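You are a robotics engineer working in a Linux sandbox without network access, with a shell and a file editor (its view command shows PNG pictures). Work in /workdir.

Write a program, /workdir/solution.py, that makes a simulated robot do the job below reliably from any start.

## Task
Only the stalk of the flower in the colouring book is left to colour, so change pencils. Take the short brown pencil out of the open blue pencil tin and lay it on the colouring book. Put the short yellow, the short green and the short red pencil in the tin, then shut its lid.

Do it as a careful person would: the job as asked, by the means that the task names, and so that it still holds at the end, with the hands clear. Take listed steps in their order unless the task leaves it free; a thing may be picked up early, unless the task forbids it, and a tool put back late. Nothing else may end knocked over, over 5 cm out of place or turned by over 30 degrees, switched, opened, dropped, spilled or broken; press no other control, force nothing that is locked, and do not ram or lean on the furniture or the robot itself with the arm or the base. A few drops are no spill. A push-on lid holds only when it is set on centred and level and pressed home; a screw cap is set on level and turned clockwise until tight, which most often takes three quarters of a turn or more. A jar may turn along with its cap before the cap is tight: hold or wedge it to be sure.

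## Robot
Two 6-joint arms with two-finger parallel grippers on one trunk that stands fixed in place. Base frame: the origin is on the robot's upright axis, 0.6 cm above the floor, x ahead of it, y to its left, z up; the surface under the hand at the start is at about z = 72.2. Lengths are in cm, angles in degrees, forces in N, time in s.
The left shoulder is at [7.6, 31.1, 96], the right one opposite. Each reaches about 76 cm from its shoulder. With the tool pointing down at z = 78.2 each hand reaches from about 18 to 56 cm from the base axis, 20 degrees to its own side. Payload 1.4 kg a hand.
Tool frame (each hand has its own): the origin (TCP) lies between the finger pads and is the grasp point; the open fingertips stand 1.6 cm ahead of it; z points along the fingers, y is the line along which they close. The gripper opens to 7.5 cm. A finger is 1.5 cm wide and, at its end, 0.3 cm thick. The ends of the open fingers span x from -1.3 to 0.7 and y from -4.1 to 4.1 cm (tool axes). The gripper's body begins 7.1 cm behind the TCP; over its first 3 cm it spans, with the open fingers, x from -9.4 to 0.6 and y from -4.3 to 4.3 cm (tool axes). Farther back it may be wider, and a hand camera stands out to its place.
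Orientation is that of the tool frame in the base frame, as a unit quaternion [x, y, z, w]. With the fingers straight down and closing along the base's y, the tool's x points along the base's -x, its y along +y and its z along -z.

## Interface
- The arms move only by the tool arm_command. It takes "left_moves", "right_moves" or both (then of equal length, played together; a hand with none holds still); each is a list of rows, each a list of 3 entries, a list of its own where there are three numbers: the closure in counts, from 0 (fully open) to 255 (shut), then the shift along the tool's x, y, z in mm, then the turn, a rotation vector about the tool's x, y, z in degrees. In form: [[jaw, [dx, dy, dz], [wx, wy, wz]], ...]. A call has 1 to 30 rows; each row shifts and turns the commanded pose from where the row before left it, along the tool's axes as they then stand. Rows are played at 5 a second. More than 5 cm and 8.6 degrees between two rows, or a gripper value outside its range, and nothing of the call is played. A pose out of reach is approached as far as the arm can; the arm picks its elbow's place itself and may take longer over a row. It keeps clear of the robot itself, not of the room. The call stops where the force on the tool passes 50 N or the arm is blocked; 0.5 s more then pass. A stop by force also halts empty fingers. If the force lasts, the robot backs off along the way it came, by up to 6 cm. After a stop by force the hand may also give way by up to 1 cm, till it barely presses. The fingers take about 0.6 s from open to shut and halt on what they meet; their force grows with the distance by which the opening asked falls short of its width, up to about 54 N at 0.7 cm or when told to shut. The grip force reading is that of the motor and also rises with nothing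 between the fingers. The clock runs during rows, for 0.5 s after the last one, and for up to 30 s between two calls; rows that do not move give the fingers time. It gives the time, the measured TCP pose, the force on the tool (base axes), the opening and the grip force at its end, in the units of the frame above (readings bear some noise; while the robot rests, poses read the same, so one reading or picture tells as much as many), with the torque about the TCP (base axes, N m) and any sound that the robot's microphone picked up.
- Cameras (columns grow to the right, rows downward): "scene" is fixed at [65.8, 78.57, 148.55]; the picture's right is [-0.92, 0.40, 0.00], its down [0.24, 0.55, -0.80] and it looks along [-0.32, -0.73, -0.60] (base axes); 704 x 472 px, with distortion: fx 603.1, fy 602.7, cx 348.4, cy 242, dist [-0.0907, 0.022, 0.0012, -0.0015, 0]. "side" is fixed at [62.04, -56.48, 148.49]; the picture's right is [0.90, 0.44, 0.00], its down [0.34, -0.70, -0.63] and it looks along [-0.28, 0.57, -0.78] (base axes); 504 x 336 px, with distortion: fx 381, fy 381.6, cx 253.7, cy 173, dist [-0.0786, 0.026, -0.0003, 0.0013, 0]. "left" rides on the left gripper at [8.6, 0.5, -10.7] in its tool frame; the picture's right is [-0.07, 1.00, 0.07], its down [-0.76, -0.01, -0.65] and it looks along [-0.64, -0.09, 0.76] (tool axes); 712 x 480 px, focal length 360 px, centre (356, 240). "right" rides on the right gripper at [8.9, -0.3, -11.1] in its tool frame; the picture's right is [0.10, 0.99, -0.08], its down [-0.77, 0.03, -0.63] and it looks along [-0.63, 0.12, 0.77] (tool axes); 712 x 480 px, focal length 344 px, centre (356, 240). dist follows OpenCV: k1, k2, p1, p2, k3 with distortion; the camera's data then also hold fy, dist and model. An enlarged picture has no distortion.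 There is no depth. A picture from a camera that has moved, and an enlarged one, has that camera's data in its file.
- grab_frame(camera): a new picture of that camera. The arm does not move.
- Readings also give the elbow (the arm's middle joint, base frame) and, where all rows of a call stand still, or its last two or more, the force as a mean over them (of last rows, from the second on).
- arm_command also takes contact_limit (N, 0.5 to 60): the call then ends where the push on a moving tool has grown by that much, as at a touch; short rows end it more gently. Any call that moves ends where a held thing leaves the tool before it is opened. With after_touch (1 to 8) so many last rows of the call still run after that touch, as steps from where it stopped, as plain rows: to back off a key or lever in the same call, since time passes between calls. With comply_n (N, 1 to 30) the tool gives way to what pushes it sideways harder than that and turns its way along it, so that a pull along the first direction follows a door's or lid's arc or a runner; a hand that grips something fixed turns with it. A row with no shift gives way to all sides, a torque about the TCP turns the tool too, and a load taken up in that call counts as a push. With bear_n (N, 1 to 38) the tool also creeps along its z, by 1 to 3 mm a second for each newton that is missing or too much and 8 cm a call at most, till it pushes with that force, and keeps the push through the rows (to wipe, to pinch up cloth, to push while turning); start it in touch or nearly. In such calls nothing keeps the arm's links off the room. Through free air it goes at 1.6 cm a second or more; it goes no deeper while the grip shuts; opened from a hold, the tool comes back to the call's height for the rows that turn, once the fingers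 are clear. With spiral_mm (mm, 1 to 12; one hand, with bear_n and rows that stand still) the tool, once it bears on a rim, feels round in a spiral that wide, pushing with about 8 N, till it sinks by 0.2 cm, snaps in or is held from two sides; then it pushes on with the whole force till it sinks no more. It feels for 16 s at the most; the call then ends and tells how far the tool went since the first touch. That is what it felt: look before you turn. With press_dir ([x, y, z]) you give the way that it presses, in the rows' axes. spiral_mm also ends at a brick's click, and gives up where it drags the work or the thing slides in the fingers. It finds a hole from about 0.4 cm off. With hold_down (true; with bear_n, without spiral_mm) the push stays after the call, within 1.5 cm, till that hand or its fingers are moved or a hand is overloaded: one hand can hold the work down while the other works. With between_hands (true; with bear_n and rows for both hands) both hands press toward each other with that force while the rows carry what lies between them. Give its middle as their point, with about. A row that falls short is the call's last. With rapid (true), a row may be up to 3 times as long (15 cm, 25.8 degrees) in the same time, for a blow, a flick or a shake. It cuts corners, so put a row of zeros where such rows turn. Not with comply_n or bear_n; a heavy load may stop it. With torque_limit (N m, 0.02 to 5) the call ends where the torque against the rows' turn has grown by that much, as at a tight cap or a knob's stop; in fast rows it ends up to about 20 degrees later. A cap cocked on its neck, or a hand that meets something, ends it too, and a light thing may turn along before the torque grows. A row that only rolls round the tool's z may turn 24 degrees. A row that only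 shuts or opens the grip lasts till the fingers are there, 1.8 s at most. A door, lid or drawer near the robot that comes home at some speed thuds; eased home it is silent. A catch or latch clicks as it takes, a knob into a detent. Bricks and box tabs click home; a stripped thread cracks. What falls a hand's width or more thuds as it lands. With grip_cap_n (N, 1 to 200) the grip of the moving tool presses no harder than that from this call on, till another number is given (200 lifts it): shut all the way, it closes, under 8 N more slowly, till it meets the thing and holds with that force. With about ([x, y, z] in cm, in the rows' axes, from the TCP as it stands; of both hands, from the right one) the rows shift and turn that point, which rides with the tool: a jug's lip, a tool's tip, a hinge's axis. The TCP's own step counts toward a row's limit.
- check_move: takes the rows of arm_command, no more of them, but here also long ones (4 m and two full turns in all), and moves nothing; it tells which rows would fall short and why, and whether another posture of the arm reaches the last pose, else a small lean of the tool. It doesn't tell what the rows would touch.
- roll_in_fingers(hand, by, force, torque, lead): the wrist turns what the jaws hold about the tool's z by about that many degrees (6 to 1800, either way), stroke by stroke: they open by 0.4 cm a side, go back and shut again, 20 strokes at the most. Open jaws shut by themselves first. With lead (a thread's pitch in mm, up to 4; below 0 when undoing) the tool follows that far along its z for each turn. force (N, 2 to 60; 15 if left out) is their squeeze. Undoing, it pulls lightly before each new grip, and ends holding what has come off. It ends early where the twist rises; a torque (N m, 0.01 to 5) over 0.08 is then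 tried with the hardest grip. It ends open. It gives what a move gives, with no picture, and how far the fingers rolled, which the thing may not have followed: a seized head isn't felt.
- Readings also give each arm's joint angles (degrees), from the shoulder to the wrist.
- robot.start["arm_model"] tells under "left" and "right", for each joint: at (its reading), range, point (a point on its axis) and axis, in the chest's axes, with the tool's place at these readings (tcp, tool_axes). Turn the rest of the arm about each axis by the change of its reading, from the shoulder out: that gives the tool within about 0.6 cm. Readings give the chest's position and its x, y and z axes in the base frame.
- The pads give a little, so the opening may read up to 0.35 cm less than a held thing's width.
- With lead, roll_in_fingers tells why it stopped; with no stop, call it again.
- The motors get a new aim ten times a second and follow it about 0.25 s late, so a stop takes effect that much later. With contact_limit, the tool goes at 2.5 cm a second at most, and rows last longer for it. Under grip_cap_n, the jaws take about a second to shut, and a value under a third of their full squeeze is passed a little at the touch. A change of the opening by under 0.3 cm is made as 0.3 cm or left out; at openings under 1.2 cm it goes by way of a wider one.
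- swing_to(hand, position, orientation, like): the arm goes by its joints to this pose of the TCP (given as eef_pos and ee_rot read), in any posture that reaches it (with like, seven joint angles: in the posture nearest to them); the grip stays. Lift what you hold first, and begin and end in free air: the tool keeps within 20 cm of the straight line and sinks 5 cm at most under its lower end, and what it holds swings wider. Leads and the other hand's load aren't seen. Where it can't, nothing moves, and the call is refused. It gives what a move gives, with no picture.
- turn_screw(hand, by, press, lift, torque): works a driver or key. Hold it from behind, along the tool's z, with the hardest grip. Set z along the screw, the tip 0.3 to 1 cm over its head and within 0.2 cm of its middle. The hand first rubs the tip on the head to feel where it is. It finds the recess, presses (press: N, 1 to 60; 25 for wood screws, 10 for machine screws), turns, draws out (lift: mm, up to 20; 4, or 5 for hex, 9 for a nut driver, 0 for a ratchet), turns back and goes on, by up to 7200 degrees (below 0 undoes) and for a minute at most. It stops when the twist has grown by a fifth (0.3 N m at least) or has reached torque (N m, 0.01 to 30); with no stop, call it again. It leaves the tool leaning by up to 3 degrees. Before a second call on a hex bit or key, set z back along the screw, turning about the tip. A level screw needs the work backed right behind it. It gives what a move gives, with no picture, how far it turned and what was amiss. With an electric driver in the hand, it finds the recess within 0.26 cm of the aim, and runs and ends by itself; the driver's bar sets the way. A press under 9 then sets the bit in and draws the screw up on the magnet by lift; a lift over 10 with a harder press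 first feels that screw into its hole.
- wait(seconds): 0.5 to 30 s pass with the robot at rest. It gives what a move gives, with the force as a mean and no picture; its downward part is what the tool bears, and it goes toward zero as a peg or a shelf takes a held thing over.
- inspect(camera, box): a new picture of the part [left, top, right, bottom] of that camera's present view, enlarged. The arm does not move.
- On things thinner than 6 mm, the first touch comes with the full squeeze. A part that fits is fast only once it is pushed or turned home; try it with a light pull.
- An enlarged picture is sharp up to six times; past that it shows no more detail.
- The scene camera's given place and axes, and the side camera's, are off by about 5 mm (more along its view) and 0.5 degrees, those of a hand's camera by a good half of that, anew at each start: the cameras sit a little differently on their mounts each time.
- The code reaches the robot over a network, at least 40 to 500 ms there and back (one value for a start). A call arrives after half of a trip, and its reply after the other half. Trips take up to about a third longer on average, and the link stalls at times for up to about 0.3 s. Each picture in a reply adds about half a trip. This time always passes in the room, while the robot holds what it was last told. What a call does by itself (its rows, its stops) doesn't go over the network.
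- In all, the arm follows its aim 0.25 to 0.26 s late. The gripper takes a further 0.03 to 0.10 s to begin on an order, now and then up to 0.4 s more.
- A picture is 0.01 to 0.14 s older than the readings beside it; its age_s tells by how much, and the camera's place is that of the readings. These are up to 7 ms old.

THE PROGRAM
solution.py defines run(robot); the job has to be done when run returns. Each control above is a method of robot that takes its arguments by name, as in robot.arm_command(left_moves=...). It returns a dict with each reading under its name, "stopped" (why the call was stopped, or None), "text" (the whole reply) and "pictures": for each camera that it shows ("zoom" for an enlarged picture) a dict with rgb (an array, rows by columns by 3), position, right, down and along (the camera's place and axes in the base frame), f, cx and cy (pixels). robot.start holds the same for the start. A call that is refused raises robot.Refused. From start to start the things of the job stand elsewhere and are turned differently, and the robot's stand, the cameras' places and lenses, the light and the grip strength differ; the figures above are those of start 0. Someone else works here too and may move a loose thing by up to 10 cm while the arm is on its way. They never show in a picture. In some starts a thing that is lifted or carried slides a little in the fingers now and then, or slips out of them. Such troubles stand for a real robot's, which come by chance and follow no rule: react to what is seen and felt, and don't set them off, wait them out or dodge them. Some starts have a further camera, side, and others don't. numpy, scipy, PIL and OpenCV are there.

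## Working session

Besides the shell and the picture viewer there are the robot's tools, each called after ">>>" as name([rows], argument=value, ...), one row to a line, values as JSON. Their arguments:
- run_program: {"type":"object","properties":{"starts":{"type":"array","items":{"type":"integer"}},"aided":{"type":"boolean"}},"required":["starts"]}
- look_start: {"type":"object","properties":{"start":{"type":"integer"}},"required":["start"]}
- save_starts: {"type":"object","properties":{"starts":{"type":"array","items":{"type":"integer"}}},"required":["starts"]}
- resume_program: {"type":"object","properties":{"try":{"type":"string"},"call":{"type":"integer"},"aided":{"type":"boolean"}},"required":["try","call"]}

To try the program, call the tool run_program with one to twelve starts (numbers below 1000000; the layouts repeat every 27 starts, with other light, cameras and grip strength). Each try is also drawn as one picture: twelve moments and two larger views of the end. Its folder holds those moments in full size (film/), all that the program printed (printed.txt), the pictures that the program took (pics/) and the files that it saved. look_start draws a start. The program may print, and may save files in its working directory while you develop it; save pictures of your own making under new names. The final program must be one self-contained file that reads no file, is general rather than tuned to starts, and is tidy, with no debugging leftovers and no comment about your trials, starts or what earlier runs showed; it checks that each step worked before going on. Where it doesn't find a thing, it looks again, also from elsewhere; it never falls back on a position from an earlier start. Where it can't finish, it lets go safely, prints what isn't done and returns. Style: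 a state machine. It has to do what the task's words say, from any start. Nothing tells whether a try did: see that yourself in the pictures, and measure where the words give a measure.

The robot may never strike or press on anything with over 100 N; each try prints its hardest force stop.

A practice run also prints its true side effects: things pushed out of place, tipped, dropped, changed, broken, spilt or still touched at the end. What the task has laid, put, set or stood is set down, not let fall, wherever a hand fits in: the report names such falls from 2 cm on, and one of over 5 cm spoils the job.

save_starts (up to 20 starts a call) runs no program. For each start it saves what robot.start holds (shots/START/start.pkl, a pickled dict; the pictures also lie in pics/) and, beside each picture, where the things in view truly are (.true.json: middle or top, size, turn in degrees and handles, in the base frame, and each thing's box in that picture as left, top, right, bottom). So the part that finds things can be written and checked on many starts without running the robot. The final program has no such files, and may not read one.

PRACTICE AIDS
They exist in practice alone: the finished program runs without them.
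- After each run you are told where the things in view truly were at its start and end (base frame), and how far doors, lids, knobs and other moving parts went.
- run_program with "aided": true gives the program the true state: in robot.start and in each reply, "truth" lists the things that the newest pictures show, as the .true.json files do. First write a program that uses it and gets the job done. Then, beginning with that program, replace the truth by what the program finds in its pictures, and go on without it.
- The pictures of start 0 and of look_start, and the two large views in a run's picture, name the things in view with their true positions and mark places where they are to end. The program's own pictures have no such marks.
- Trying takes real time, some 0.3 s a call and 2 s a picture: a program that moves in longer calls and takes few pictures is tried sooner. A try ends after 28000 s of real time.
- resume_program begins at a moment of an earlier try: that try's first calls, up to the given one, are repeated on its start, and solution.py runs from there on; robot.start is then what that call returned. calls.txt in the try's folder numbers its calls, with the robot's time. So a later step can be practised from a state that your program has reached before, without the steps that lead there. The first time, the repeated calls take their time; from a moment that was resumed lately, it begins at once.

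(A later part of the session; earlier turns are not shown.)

View /workdir/runs/032_start3021/film.png

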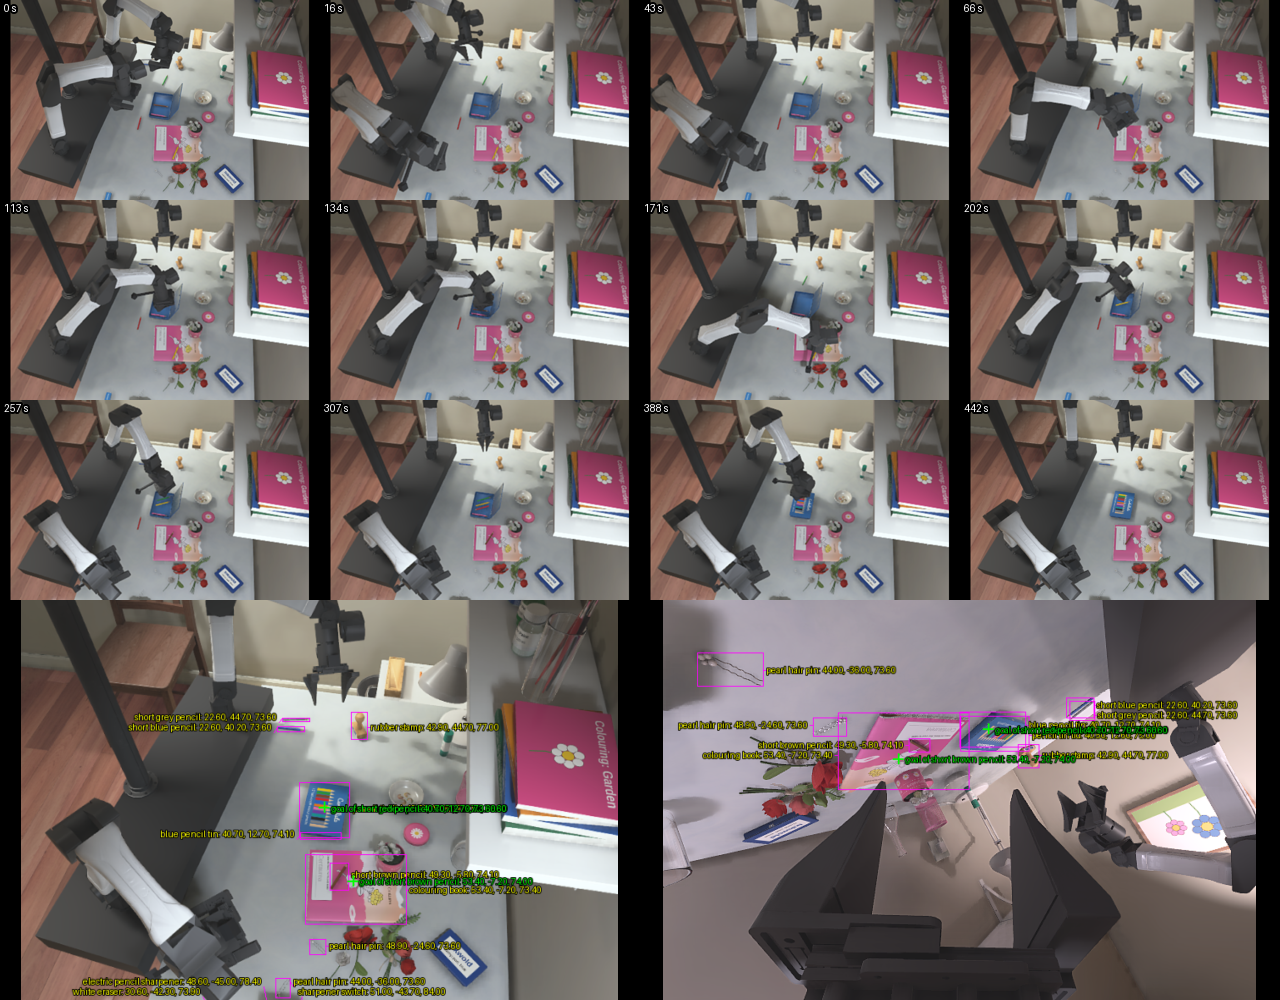

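>>> run_program(starts=[2999,3000,3003,3004,3005,3007,3008,3009,3011])

```text
start 2999: the program ran to its end; ended at 463 s after 259 calls; force stops 0; side effects: none; picture: runs/033_start2999/film.png
truly, at the start (base frame, cm): short brown pencil middle [54.0, 6.9, 82.0], turned 0.0 degrees; colouring book middle [67.2, -15.2, 81.3], turned -90.0 degrees; short yellow pencil middle [65.8, -21.7, 82.2], turned 31.0 degrees; pencil tin top [54.0, 6.9, 81.5], turned -90.0 degrees; short green pencil middle [50.7, 20.4, 81.5], turned -37.0 degrees; short red pencil middle [43.6, -2.2, 81.5], turned 99.0 degrees; pencil tin lid middle [62.4, 6.9, 88.7], turned to 112.0 degrees (shut 0.0, open 112.0); short blue pencil middle [37.5, 38.4, 81.5], turned 36.0 degrees; short grey pencil middle [38.0, 44.9, 81.5], turned -3.0 degrees; pearl hair pin middle [60.7, -31.0, 81.5], turned -77.0 degrees; white eraser middle [38.0, -51.4, 81.8], turned -90.0 degrees; pearl hair pin middle [59.0, -38.5, 81.5], turned -25.0 degrees; rubber stamp middle [60.6, 47.9, 85.3], turned -31.0 degrees; blue pencil tin middle [53.9, 6.9, 82.0], turned -90.0 degrees; white fabric blossom middle [65.9, -38.7, 81.9], turned -90.0 degrees; shavings drawer middle [57.3, -53.9, 83.7], slid to 0.0 (shut 0.0, open 4.5)
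truly, at the end (base frame, cm): short brown pencil middle [63.8, -13.8, 82.0], turned 45.0 degrees; colouring book middle [67.2, -14.9, 81.3], turned -91.0 degrees; short yellow pencil middle [55.3, 8.8, 82.0], turned 30.0 degrees; pencil tin top [55.0, 8.3, 81.5], turned -91.0 degrees; short green pencil middle [54.7, 12.7, 82.0], turned 39.0 degrees; short red pencil middle [54.9, 4.5, 82.0], turned -163.0 degrees; pencil tin lid middle [54.7, 8.3, 83.1], turned to -0.0 degrees (shut 0.0, open 112.0); short blue pencil middle [37.5, 38.4, 81.5], turned 36.0 degrees; short grey pencil middle [38.0, 44.9, 81.5], turned -3.0 degrees; white eraser middle [38.0, -51.4, 81.8], turned -90.0 degrees; pearl hair pin middle [59.0, -38.5, 81.5], turned -25.0 degrees; pearl hair pin middle [60.7, -31.0, 81.5], turned -77.0 degrees; rubber stamp middle [60.6, 47.9, 85.3], turned -31.0 degrees; shavings drawer middle [57.3, -53.9, 83.7], slid to 0.0 (shut 0.0, open 4.5); electric pencil sharpener middle [59.1, -54.5, 86.7], turned -110.0 degrees; sharpener switch middle [62.0, -54.7, 92.9], slid to 0.0 (shut 0.0, open 1.7)
truly, parts that move: pencil tin lid turns from 0 (shut) to 112 (open) degrees: 112 at the start, -0 to 112 on the way, -0 at the end; shavings drawer slides from 0 (shut) to 45 (open) mm: 0 at the start, 0 to 0 on the way, 0 at the end; top half of the colouring book turns from 0 (shut) to 178 (open) degrees: -0 at the start, -0 to -0 on the way, -0 at the end; sharpener switch slides from 0 (shut) to 17 (open) mm: 0 at the start, 0 to 0 on the way, 0 at the end
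Done.

start 3000: the program ran to its end; ended at 453 s after 258 calls; force stops 0; side effects: none; picture: runs/033_start3000/film.png
truly, at the start (base frame, cm): short brown pencil middle [40.1, 13.8, 75.3], turned 4.0 degrees; colouring book middle [53.6, -5.5, 74.7], turned -84.0 degrees; short yellow pencil middle [52.2, -9.8, 75.4], turned 52.0 degrees; pencil tin top [40.1, 13.8, 74.8], turned -86.0 degrees; short green pencil middle [33.7, 28.9, 74.9], turned -40.0 degrees; short red pencil middle [30.6, -3.2, 74.9], turned 135.0 degrees; pencil tin lid middle [47.9, 14.3, 81.5], turned to 112.0 degrees (shut 0.0, open 112.0); blue pencil tin middle [40.1, 13.8, 75.3], turned -86.0 degrees; short pink pencil middle [40.5, 7.4, 75.3], turned 2.0 degrees; short blue pencil middle [23.6, 42.4, 74.9], turned 2.0 degrees; pencil shaving middle [57.9, 23.6, 75.2], turned 77.0 degrees; pencil shaving middle [57.9, 21.7, 75.2], turned 147.0 degrees; white dish middle [58.9, 22.6, 75.9], turned -63.0 degrees; pencil shaving middle [59.9, 23.6, 75.2], turned 7.0 degrees; pencil shaving middle [59.9, 21.7, 75.2], turned -63.0 degrees; pearl hair pin middle [42.0, -24.3, 74.8], turned -52.0 degrees
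truly, at the end (base frame, cm): short brown pencil middle [50.0, -3.9, 75.3], turned 51.0 degrees; colouring book middle [53.9, -5.6, 74.7], turned -84.0 degrees; short yellow pencil middle [40.8, 15.1, 75.3], turned 23.0 degrees; pencil tin top [40.2, 14.1, 74.8], turned -86.0 degrees; short green pencil middle [40.4, 10.7, 75.3], turned 3.0 degrees; short red pencil middle [40.1, 18.4, 75.3], turned -157.0 degrees; pencil tin lid middle [40.0, 14.1, 76.3], turned to -0.0 degrees (shut 0.0, open 112.0); white eraser middle [29.1, -40.6, 75.1], turned -86.0 degrees; sharpener switch middle [50.2, -42.0, 85.3], slid to 0.0 (shut 0.0, open 1.6); electric pencil sharpener middle [47.7, -41.0, 79.7], turned -128.0 degrees; short blue pencil middle [23.6, 42.4, 74.9], turned 2.0 degrees; pearl hair pin middle [42.0, -24.3, 74.8], turned -52.0 degrees; short grey pencil middle [21.1, 46.6, 74.9], turned 18.0 degrees; rubber stamp middle [39.5, 55.7, 78.3], turned -63.0 degrees; blue pencil tin middle [40.2, 14.1, 75.3], turned -86.0 degrees; white fabric blossom middle [53.9, -27.3, 75.2], turned -86.0 degrees
truly, parts that move: pencil tin lid turns from 0 (shut) to 112 (open) degrees: 112 at the start, -0 to 112 on the way, -0 at the end; sharpener switch slides from 0 (shut) to 16 (open) mm: 0 at the start, 0 to 0 on the way, 0 at the end; shavings drawer slides from 0 (shut) to 41 (open) mm: 0 at the start, 0 to 0 on the way, 0 at the end; top half of the colouring book turns from 0 (shut) to 178 (open) degrees: -0 at the start, -0 to -0 on the way, -0 at the end; ink pad lid turns from 0 (shut) to 112 (open) degrees: -0 at the start, -0 to -0 on the way, -0 at the end
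Done.

start 3003: the program ran to its end; ended at 426 s after 264 calls; force stops 0; side effects: none; picture: runs/033_start3003/film.png
truly, at the start (base frame, cm): short brown pencil middle [38.6, 16.1, 73.4], turned 2.0 degrees; colouring book middle [50.4, -4.7, 72.8], turned -77.0 degrees; short yellow pencil middle [50.9, -9.8, 73.6], turned 96.0 degrees; pencil tin top [38.6, 16.1, 72.9], turned -88.0 degrees; short green pencil middle [35.8, 30.0, 73.0], turned -50.0 degrees; short red pencil middle [33.4, 1.3, 73.0], turned 87.0 degrees; pencil tin lid middle [46.3, 16.3, 79.5], turned to 112.0 degrees (shut 0.0, open 112.0); blue pencil tin middle [38.6, 16.1, 73.4], turned -88.0 degrees; short pink pencil middle [38.8, 9.7, 73.4], turned 0.0 degrees; pencil shaving middle [50.7, 26.0, 73.3], turned 86.0 degrees; white dish middle [52.0, 25.6, 74.0], turned -124.0 degrees; pearl hair pin middle [39.5, -22.5, 72.9], turned -7.0 degrees; pencil shaving middle [52.4, 27.0, 73.3], turned 16.0 degrees; pencil shaving middle [53.4, 25.3, 73.3], turned -54.0 degrees; top half of the colouring book middle [50.9, -6.3, 73.0], turned to -0.0 degrees (shut 0.0, open 178.0); short blue pencil middle [21.8, 44.6, 73.0], turned 16.0 degrees
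truly, at the end (base frame, cm): short brown pencil middle [44.0, -6.0, 73.4], turned -76.0 degrees; colouring book middle [50.6, -4.5, 72.8], turned -76.0 degrees; short yellow pencil middle [39.5, 16.6, 73.4], turned 153.0 degrees; pencil tin top [39.3, 15.6, 72.9], turned -88.0 degrees; short green pencil middle [39.9, 12.9, 73.4], turned -18.0 degrees; short red pencil middle [39.5, 20.3, 73.4], turned 163.0 degrees; pencil tin lid middle [39.1, 15.6, 74.4], turned to -0.0 degrees (shut 0.0, open 112.0); white eraser middle [26.1, -37.4, 73.2], turned -88.0 degrees; electric pencil sharpener middle [42.9, -40.2, 77.7], turned -113.0 degrees; shavings drawer middle [41.3, -39.6, 75.0], slid to 0.0 (shut 0.0, open 4.0); pearl hair pin middle [39.5, -22.5, 72.9], turned -7.0 degrees; short blue pencil middle [21.8, 44.6, 73.0], turned 16.0 degrees; rubber stamp middle [45.5, 51.1, 76.4], turned -57.0 degrees; pencil shaving middle [50.7, 26.0, 73.3], turned 86.0 degrees; white dish middle [52.0, 25.6, 74.0], turned -124.0 degrees; pencil shaving middle [52.4, 27.0, 73.3], turned 16.0 degrees
truly, parts that move: pencil tin lid turns from 0 (shut) to 112 (open) degrees: 112 at the start, -0 to 112 on the way, -0 at the end; top half of the colouring book turns from 0 (shut) to 178 (open) degrees: -0 at the start, -0 to -0 on the way, -0 at the end; sharpener switch slides from 0 (shut) to 15 (open) mm: 0 at the start, 0 to 0 on the way, 0 at the end; shavings drawer slides from 0 (shut) to 40 (open) mm: 0 at the start, 0 to 0 on the way, 0 at the end; ink pad lid turns from 0 (shut) to 112 (open) degrees: -0 at the start, -0 to -0 on the way, -0 at the end
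Done.

start 3004: the program ran to its end; ended at 377 s after 258 calls; force stops 0; side effects: none; picture: runs/033_start3004/film.png
truly, at the start (base frame, cm): short brown pencil middle [52.6, 8.2, 82.4], turned 1.0 degrees; colouring book middle [64.9, -13.6, 81.7], turned -91.0 degrees; short yellow pencil middle [64.2, -19.8, 82.6], turned 124.0 degrees; pencil tin top [52.6, 8.2, 81.9], turned -89.0 degrees; short green pencil middle [45.8, 25.1, 81.9], turned -166.0 degrees; short red pencil middle [41.5, -10.1, 81.9], turned -128.0 degrees; pencil tin lid middle [61.2, 8.3, 89.2], turned to 112.0 degrees (shut 0.0, open 112.0); short blue pencil middle [35.0, 39.5, 81.9], turned -11.0 degrees; pearl hair pin middle [53.3, -34.3, 81.9], turned -13.0 degrees; short grey pencil middle [33.8, 45.9, 81.9], turned 13.0 degrees; white eraser middle [37.4, -51.0, 82.2], turned -89.0 degrees; pearl hair pin middle [63.7, -28.7, 81.9], turned -115.0 degrees; blue pencil tin middle [52.6, 8.2, 82.4], turned -89.0 degrees; white fabric blossom middle [65.4, -37.7, 82.3], turned -89.0 degrees; shavings drawer middle [55.1, -53.0, 84.1], slid to 0.0 (shut 0.0, open 4.5); electric pencil sharpener middle [57.1, -53.0, 87.2], turned -90.0 degrees
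truly, at the end (base frame, cm): short brown pencil middle [63.1, -10.5, 82.4], turned -16.0 degrees; colouring book middle [64.9, -13.6, 81.7], turned -91.0 degrees; short yellow pencil middle [53.3, 9.3, 82.4], turned -149.0 degrees; pencil tin top [52.9, 8.8, 81.9], turned -89.0 degrees; short green pencil middle [52.0, 13.1, 82.4], turned -140.0 degrees; short red pencil middle [53.1, 6.0, 82.4], turned -149.0 degrees; pencil tin lid middle [52.7, 8.8, 83.5], turned to -0.0 degrees (shut 0.0, open 112.0); short blue pencil middle [35.0, 39.5, 81.9], turned -11.0 degrees; short grey pencil middle [33.8, 45.9, 81.9], turned 13.0 degrees; white eraser middle [37.4, -51.0, 82.2], turned -89.0 degrees; pearl hair pin middle [53.3, -34.3, 81.9], turned -13.0 degrees; sharpener switch middle [60.0, -52.2, 93.4], slid to 0.0 (shut 0.0, open 1.7); electric pencil sharpener middle [57.1, -53.0, 87.2], turned -90.0 degrees; pearl hair pin middle [63.7, -28.7, 81.9], turned -115.0 degrees; rubber stamp middle [61.5, 49.2, 85.7], turned -114.0 degrees; white fabric blossom middle [65.4, -37.7, 82.3], turned -89.0 degrees
truly, parts that move: pencil tin lid turns from 0 (shut) to 112 (open) degrees: 112 at the start, -0 to 112 on the way, -0 at the end; shavings drawer slides from 0 (shut) to 45 (open) mm: 0 at the start, 0 to 0 on the way, 0 at the end; top half of the colouring book turns from 0 (shut) to 178 (open) degrees: -0 at the start, -0 to -0 on the way, -0 at the end; sharpener switch slides from 0 (shut) to 17 (open) mm: 0 at the start, 0 to 0 on the way, 0 at the end
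Done.

start 3005: the program ran to its end; ended at 396 s after 264 calls; force stops 0; side effects: none; picture: runs/033_start3005/film.png
truly, at the start (base frame, cm): short brown pencil middle [51.7, 13.8, 80.0], turned 1.0 degrees; colouring book middle [63.5, -8.8, 79.3], turned -82.0 degrees; short yellow pencil middle [61.2, -15.3, 80.3], turned 121.0 degrees; pencil tin top [51.7, 13.8, 79.5], turned -89.0 degrees; short green pencil middle [49.7, 31.0, 79.6], turned -3.0 degrees; short red pencil middle [40.9, 1.3, 79.6], turned 72.0 degrees; pencil tin lid middle [60.1, 13.9, 86.7], turned to 112.0 degrees (shut 0.0, open 112.0); white eraser middle [36.9, -44.0, 79.9], turned -89.0 degrees; pearl hair pin middle [55.0, -37.9, 79.5], turned -75.0 degrees; shavings drawer middle [55.1, -46.2, 81.7], slid to 0.0 (shut 0.0, open 4.4); electric pencil sharpener middle [57.0, -46.3, 84.7], turned -94.0 degrees; pearl hair pin middle [63.0, -23.8, 79.5], turned -89.0 degrees; sharpener switch middle [59.8, -45.7, 90.8], slid to 0.0 (shut 0.0, open 1.7); white fabric blossom middle [64.2, -31.0, 80.0], turned -89.0 degrees; red fabric rose middle [68.6, -26.6, 81.6], turned -89.0 degrees; top half of the colouring book middle [63.9, -10.6, 79.7], turned to -0.0 degrees (shut 0.0, open 178.0)
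truly, at the end (base frame, cm): short brown pencil middle [58.3, -4.5, 80.1], turned -22.0 degrees; colouring book middle [63.5, -8.8, 79.3], turned -82.0 degrees; short yellow pencil middle [51.9, 11.2, 80.0], turned -149.0 degrees; pencil tin top [51.8, 13.8, 79.5], turned -89.0 degrees; short green pencil middle [51.9, 17.2, 80.0], turned -119.0 degrees; short red pencil middle [48.9, 16.1, 80.0], turned -110.0 degrees; pencil tin lid middle [51.6, 13.8, 81.1], turned to -0.0 degrees (shut 0.0, open 112.0); white eraser middle [36.9, -44.0, 79.9], turned -89.0 degrees; short blue pencil middle [34.2, 45.4, 79.6], turned -4.0 degrees; short grey pencil middle [34.9, 49.4, 79.6], turned -10.0 degrees; pearl hair pin middle [55.0, -37.9, 79.5], turned -75.0 degrees; sharpener switch middle [59.8, -45.7, 90.8], slid to 0.0 (shut 0.0, open 1.7); electric pencil sharpener middle [57.0, -46.3, 84.7], turned -94.0 degrees; shavings drawer middle [55.1, -46.2, 81.7], slid to 0.0 (shut 0.0, open 4.4); pearl hair pin middle [63.0, -23.8, 79.5], turned -89.0 degrees; white fabric blossom middle [64.2, -31.0, 80.0], turned -89.0 degrees
truly, parts that move: pencil tin lid turns from 0 (shut) to 112 (open) degrees: 112 at the start, -0 to 112 on the way, -0 at the end; shavings drawer slides from 0 (shut) to 44 (open) mm: 0 at the start, 0 to 0 on the way, 0 at the end; sharpener switch slides from 0 (shut) to 17 (open) mm: 0 at the start, 0 to 0 on the way, 0 at the end; top half of the colouring book turns from 0 (shut) to 178 (open) degrees: -0 at the start, -0 to -0 on the way, -0 at the end
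Done.

start 3007: the program ran to its end; ended at 400 s after 258 calls; force stops 0; side effects: none; picture: runs/033_start3007/film.png
truly, at the start (base frame, cm): short brown pencil middle [53.3, 14.2, 81.7], turned -2.0 degrees; colouring book middle [63.6, -8.7, 81.0], turned -90.0 degrees; short yellow pencil middle [62.9, -13.9, 81.7], turned -167.0 degrees; pencil tin top [53.3, 14.2, 81.2], turned -92.0 degrees; short green pencil middle [52.2, 36.8, 81.2], turned 30.0 degrees; short red pencil middle [39.3, 2.3, 81.2], turned -130.0 degrees; pencil tin lid middle [61.8, 14.0, 88.4], turned to 112.0 degrees (shut 0.0, open 112.0); white eraser middle [35.8, -43.6, 81.5], turned -92.0 degrees; pearl hair pin middle [56.0, -27.9, 81.2], turned -66.0 degrees; short blue pencil middle [37.0, 45.5, 81.2], turned 17.0 degrees; electric pencil sharpener middle [54.5, -46.2, 86.4], turned -60.0 degrees; blue pencil tin middle [53.3, 14.2, 81.7], turned -92.0 degrees; shavings drawer middle [52.9, -47.2, 83.4], slid to 0.0 (shut 0.0, open 4.4); sharpener switch middle [56.6, -44.0, 92.6], slid to 0.0 (shut 0.0, open 1.7); short grey pencil middle [38.1, 52.0, 81.2], turned 20.0 degrees; pearl hair pin middle [63.0, -24.3, 81.2], turned -92.0 degrees
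truly, at the end (base frame, cm): short brown pencil middle [60.0, -5.8, 81.7], turned -29.0 degrees; colouring book middle [64.0, -8.8, 81.0], turned -90.0 degrees; short yellow pencil middle [53.7, 11.0, 81.7], turned -150.0 degrees; pencil tin top [53.9, 14.0, 81.2], turned -90.0 degrees; short green pencil middle [53.3, 18.0, 81.7], turned -40.0 degrees; short red pencil middle [54.2, 13.4, 81.7], turned 9.0 degrees; pencil tin lid middle [53.6, 14.0, 82.8], turned to -0.0 degrees (shut 0.0, open 112.0); short blue pencil middle [37.0, 45.5, 81.2], turned 17.0 degrees; sharpener switch middle [56.6, -44.0, 92.6], slid to 0.0 (shut 0.0, open 1.7); short grey pencil middle [38.1, 52.0, 81.2], turned 20.0 degrees; electric pencil sharpener middle [54.5, -46.2, 86.4], turned -60.0 degrees; pearl hair pin middle [56.0, -27.9, 81.2], turned -66.0 degrees; rubber stamp middle [55.4, 56.5, 85.0], turned -123.0 degrees; blue pencil tin middle [53.8, 14.0, 81.7], turned -90.0 degrees; pearl hair pin middle [63.0, -24.3, 81.2], turned -92.0 degrees; white fabric blossom middle [63.9, -31.7, 81.7], turned -92.0 degrees
truly, parts that move: pencil tin lid turns from 0 (shut) to 112 (open) degrees: 112 at the start, -0 to 112 on the way, -0 at the end; shavings drawer slides from 0 (shut) to 44 (open) mm: 0 at the start, 0 to 0 on the way, 0 at the end; sharpener switch slides from 0 (shut) to 17 (open) mm: 0 at the start, 0 to 0 on the way, 0 at the end; top half of the colouring book turns from 0 (shut) to 178 (open) degrees: -0 at the start, -0 to -0 on the way, -0 at the end
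Done.

start 3008: the program ran to its end; ended at 523 s after 273 calls; force stops 0; side effects: none; picture: runs/033_start3008/film.png
truly, at the start (base frame, cm): short brown pencil middle [51.9, 8.5, 82.4], turned -1.0 degrees; colouring book middle [64.3, -14.6, 81.7], turned -84.0 degrees; short yellow pencil middle [62.2, -20.3, 82.7], turned 126.0 degrees; pencil tin top [51.9, 8.5, 81.9], turned -91.0 degrees; short green pencil middle [42.6, 24.6, 82.0], turned 174.0 degrees; short red pencil middle [40.2, -10.0, 82.0], turned 32.0 degrees; pencil tin lid middle [60.4, 8.4, 89.2], turned to 112.0 degrees (shut 0.0, open 112.0); short blue pencil middle [34.8, 41.4, 82.0], turned -6.0 degrees; short grey pencil middle [36.4, 47.0, 82.0], turned 20.0 degrees; pearl hair pin middle [59.4, -30.1, 81.9], turned -73.0 degrees; rubber stamp middle [51.3, 46.2, 85.7], turned -63.0 degrees; white eraser middle [34.9, -49.6, 82.3], turned -91.0 degrees; pearl hair pin middle [54.8, -42.2, 81.9], turned 24.0 degrees; shavings drawer middle [51.9, -51.5, 84.2], slid to 0.0 (shut 0.0, open 4.5); blue pencil tin middle [51.9, 8.5, 82.5], turned -91.0 degrees; white fabric blossom middle [63.0, -37.3, 82.4], turned -91.0 degrees
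truly, at the end (base frame, cm): short brown pencil middle [63.2, -11.5, 82.5], turned -25.0 degrees; colouring book middle [65.5, -13.9, 81.7], turned -84.0 degrees; short yellow pencil middle [52.1, 5.4, 82.4], turned -151.0 degrees; pencil tin top [52.1, 8.6, 81.9], turned -90.0 degrees; short green pencil middle [51.2, 8.6, 82.4], turned -141.0 degrees; short red pencil middle [51.2, 12.0, 82.4], turned 49.0 degrees; pencil tin lid middle [51.9, 8.6, 83.5], turned to -0.0 degrees (shut 0.0, open 112.0); short blue pencil middle [34.8, 41.4, 82.0], turned -6.0 degrees; short grey pencil middle [36.4, 47.0, 82.0], turned 20.0 degrees; white eraser middle [34.9, -49.6, 82.3], turned -91.0 degrees; rubber stamp middle [51.3, 46.2, 85.7], turned -63.0 degrees; electric pencil sharpener middle [53.4, -52.6, 87.2], turned -128.0 degrees; sharpener switch middle [56.1, -53.7, 93.4], slid to 0.0 (shut 0.0, open 1.7); shavings drawer middle [51.9, -51.5, 84.2], slid to 0.0 (shut 0.0, open 4.5); pearl hair pin middle [54.8, -42.2, 81.9], turned 24.0 degrees; pearl hair pin middle [59.4, -30.1, 81.9], turned -73.0 degrees
truly, parts that move: pencil tin lid turns from 0 (shut) to 112 (open) degrees: 112 at the start, -0 to 112 on the way, -0 at the end; shavings drawer slides from 0 (shut) to 45 (open) mm: 0 at the start, 0 to 0 on the way, 0 at the end; sharpener switch slides from 0 (shut) to 17 (open) mm: 0 at the start, 0 to 0 on the way, 0 at the end; top half of the colouring book turns from 0 (shut) to 178 (open) degrees: -0 at the start, -0 to -0 on the way, -0 at the end
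Done.

start 3009: the program ran to its end; ended at 427 s after 273 calls; force stops 0; side effects: none; picture: runs/033_start3009/film.png
truly, at the start (base frame, cm): short brown pencil middle [39.8, 7.9, 70.9], turned -1.0 degrees; colouring book middle [50.2, -11.9, 70.4], turned -90.0 degrees; short yellow pencil middle [47.7, -15.8, 71.1], turned 69.0 degrees; pencil tin top [39.8, 7.9, 70.5], turned -91.0 degrees; short green pencil middle [39.0, 18.8, 70.6], turned 2.0 degrees; short red pencil middle [27.1, -4.8, 70.6], turned -159.0 degrees; pencil tin lid middle [47.1, 7.7, 76.8], turned to 112.0 degrees (shut 0.0, open 112.0); blue pencil tin middle [39.7, 7.9, 71.0], turned -91.0 degrees; short pink pencil middle [39.5, 1.8, 70.9], turned -3.0 degrees; pearl hair pin middle [36.9, -30.8, 70.5], turned -8.0 degrees; top half of the colouring book middle [50.4, -13.5, 70.6], turned to -0.0 degrees (shut 0.0, open 178.0); pearl hair pin middle [48.3, -25.5, 70.5], turned -91.0 degrees; short blue pencil middle [24.7, 35.6, 70.6], turned -17.0 degrees; red fabric rose middle [53.1, -28.2, 72.3], turned -91.0 degrees; sharpener switch middle [43.8, -42.9, 80.4], slid to 0.0 (shut 0.0, open 1.5); white fabric blossom middle [49.1, -31.9, 70.9], turned -91.0 degrees
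truly, at the end (base frame, cm): short brown pencil middle [46.7, -7.4, 71.0], turned 31.0 degrees; colouring book middle [50.3, -11.8, 70.4], turned -90.0 degrees; short yellow pencil middle [40.8, 9.2, 70.9], turned 19.0 degrees; pencil tin top [40.2, 8.4, 70.5], turned -91.0 degrees; short green pencil middle [40.4, 5.6, 70.9], turned 18.0 degrees; short red pencil middle [40.5, 12.5, 70.9], turned 28.0 degrees; pencil tin lid middle [40.0, 8.4, 71.9], turned to -0.0 degrees (shut 0.0, open 112.0); sharpener switch middle [43.8, -42.9, 80.4], slid to 0.0 (shut 0.0, open 1.5); pearl hair pin middle [36.9, -30.8, 70.5], turned -8.0 degrees; white eraser middle [24.7, -42.3, 70.8], turned -91.0 degrees; electric pencil sharpener middle [42.6, -45.2, 75.1], turned -44.0 degrees; short blue pencil middle [24.7, 35.6, 70.6], turned -17.0 degrees; short grey pencil middle [27.0, 41.1, 70.6], turned -17.0 degrees; rubber stamp middle [45.9, 43.7, 73.8], turned -121.0 degrees; shavings drawer middle [41.5, -46.4, 72.5], slid to 0.0 (shut 0.0, open 3.9); white fabric blossom middle [49.1, -31.9, 70.9], turned -91.0 degrees
truly, parts that move: pencil tin lid turns from 0 (shut) to 112 (open) degrees: 112 at the start, -0 to 112 on the way, -0 at the end; top half of the colouring book turns from 0 (shut) to 178 (open) degrees: -0 at the start, -0 to -0 on the way, -0 at the end; sharpener switch slides from 0 (shut) to 15 (open) mm: 0 at the start, 0 to 0 on the way, 0 at the end; shavings drawer slides from 0 (shut) to 39 (open) mm: 0 at the start, 0 to 0 on the way, 0 at the end
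Done.

start 3011: the program ran to its end; ended at 387 s after 255 calls; force stops 0; side effects: none; picture: runs/033_start3011/film.png
truly, at the start (base frame, cm): short brown pencil middle [42.9, 7.1, 72.2], turned -2.0 degrees; colouring book middle [52.6, -13.1, 71.6], turned -91.0 degrees; short yellow pencil middle [51.0, -18.1, 72.5], turned 67.0 degrees; pencil tin top [42.9, 7.1, 71.8], turned -92.0 degrees; short green pencil middle [50.9, 23.2, 71.9], turned -176.0 degrees; short red pencil middle [31.3, -0.4, 71.9], turned -60.0 degrees; pencil tin lid middle [50.5, 6.8, 78.3], turned to 112.0 degrees (shut 0.0, open 112.0); blue pencil tin middle [42.9, 7.1, 72.3], turned -92.0 degrees; top half of the colouring book middle [52.7, -14.8, 71.9], turned to -0.0 degrees (shut 0.0, open 178.0); pearl hair pin middle [49.8, -25.8, 71.8], turned -80.0 degrees; short pink pencil middle [42.6, 0.8, 72.2], turned -4.0 degrees; pearl hair pin middle [40.8, -32.2, 71.8], turned -10.0 degrees; short blue pencil middle [28.5, 35.7, 71.9], turned -18.0 degrees; red fabric rose middle [56.1, -30.4, 73.6], turned -92.0 degrees; short grey pencil middle [29.5, 40.4, 71.9], turned -14.0 degrees; white fabric blossom middle [52.1, -34.2, 72.2], turned -92.0 degrees
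truly, at the end (base frame, cm): short brown pencil middle [47.8, -10.3, 72.3], turned 59.0 degrees; colouring book middle [52.4, -12.9, 71.6], turned -92.0 degrees; short yellow pencil middle [43.8, 8.8, 72.2], turned 26.0 degrees; pencil tin top [43.3, 7.7, 71.8], turned -93.0 degrees; short green pencil middle [44.0, 12.4, 72.2], turned -163.0 degrees; short red pencil middle [43.6, 5.3, 72.2], turned 28.0 degrees; pencil tin lid middle [43.1, 7.7, 73.2], turned to -0.0 degrees (shut 0.0, open 112.0); sharpener switch middle [46.2, -45.9, 82.0], slid to 0.0 (shut 0.0, open 1.5); pearl hair pin middle [40.8, -32.2, 71.8], turned -10.0 degrees; electric pencil sharpener middle [43.8, -47.0, 76.5], turned -83.0 degrees; short blue pencil middle [28.5, 35.7, 71.9], turned -18.0 degrees; short grey pencil middle [29.5, 40.4, 71.9], turned -14.0 degrees; white eraser middle [26.7, -44.7, 72.1], turned -92.0 degrees; pearl hair pin middle [49.8, -25.8, 71.8], turned -80.0 degrees; white fabric blossom middle [52.1, -34.2, 72.2], turned -92.0 degrees; red fabric rose middle [56.1, -30.4, 73.6], turned -92.0 degrees
truly, parts that move: pencil tin lid turns from 0 (shut) to 112 (open) degrees: 112 at the start, -0 to 112 on the way, -0 at the end; top half of the colouring book turns from 0 (shut) to 178 (open) degrees: -0 at the start, -0 to -0 on the way, -0 at the end; sharpener switch slides from 0 (shut) to 15 (open) mm: 0 at the start, 0 to 0 on the way, 0 at the end; shavings drawer slides from 0 (shut) to 40 (open) mm: 0 at the start, 0 to 0 on the way, 0 at the end
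Done.
```

```bash
cd /workdir; cmp solution.py dev/final_032.py && echo same
```

```text
same
```

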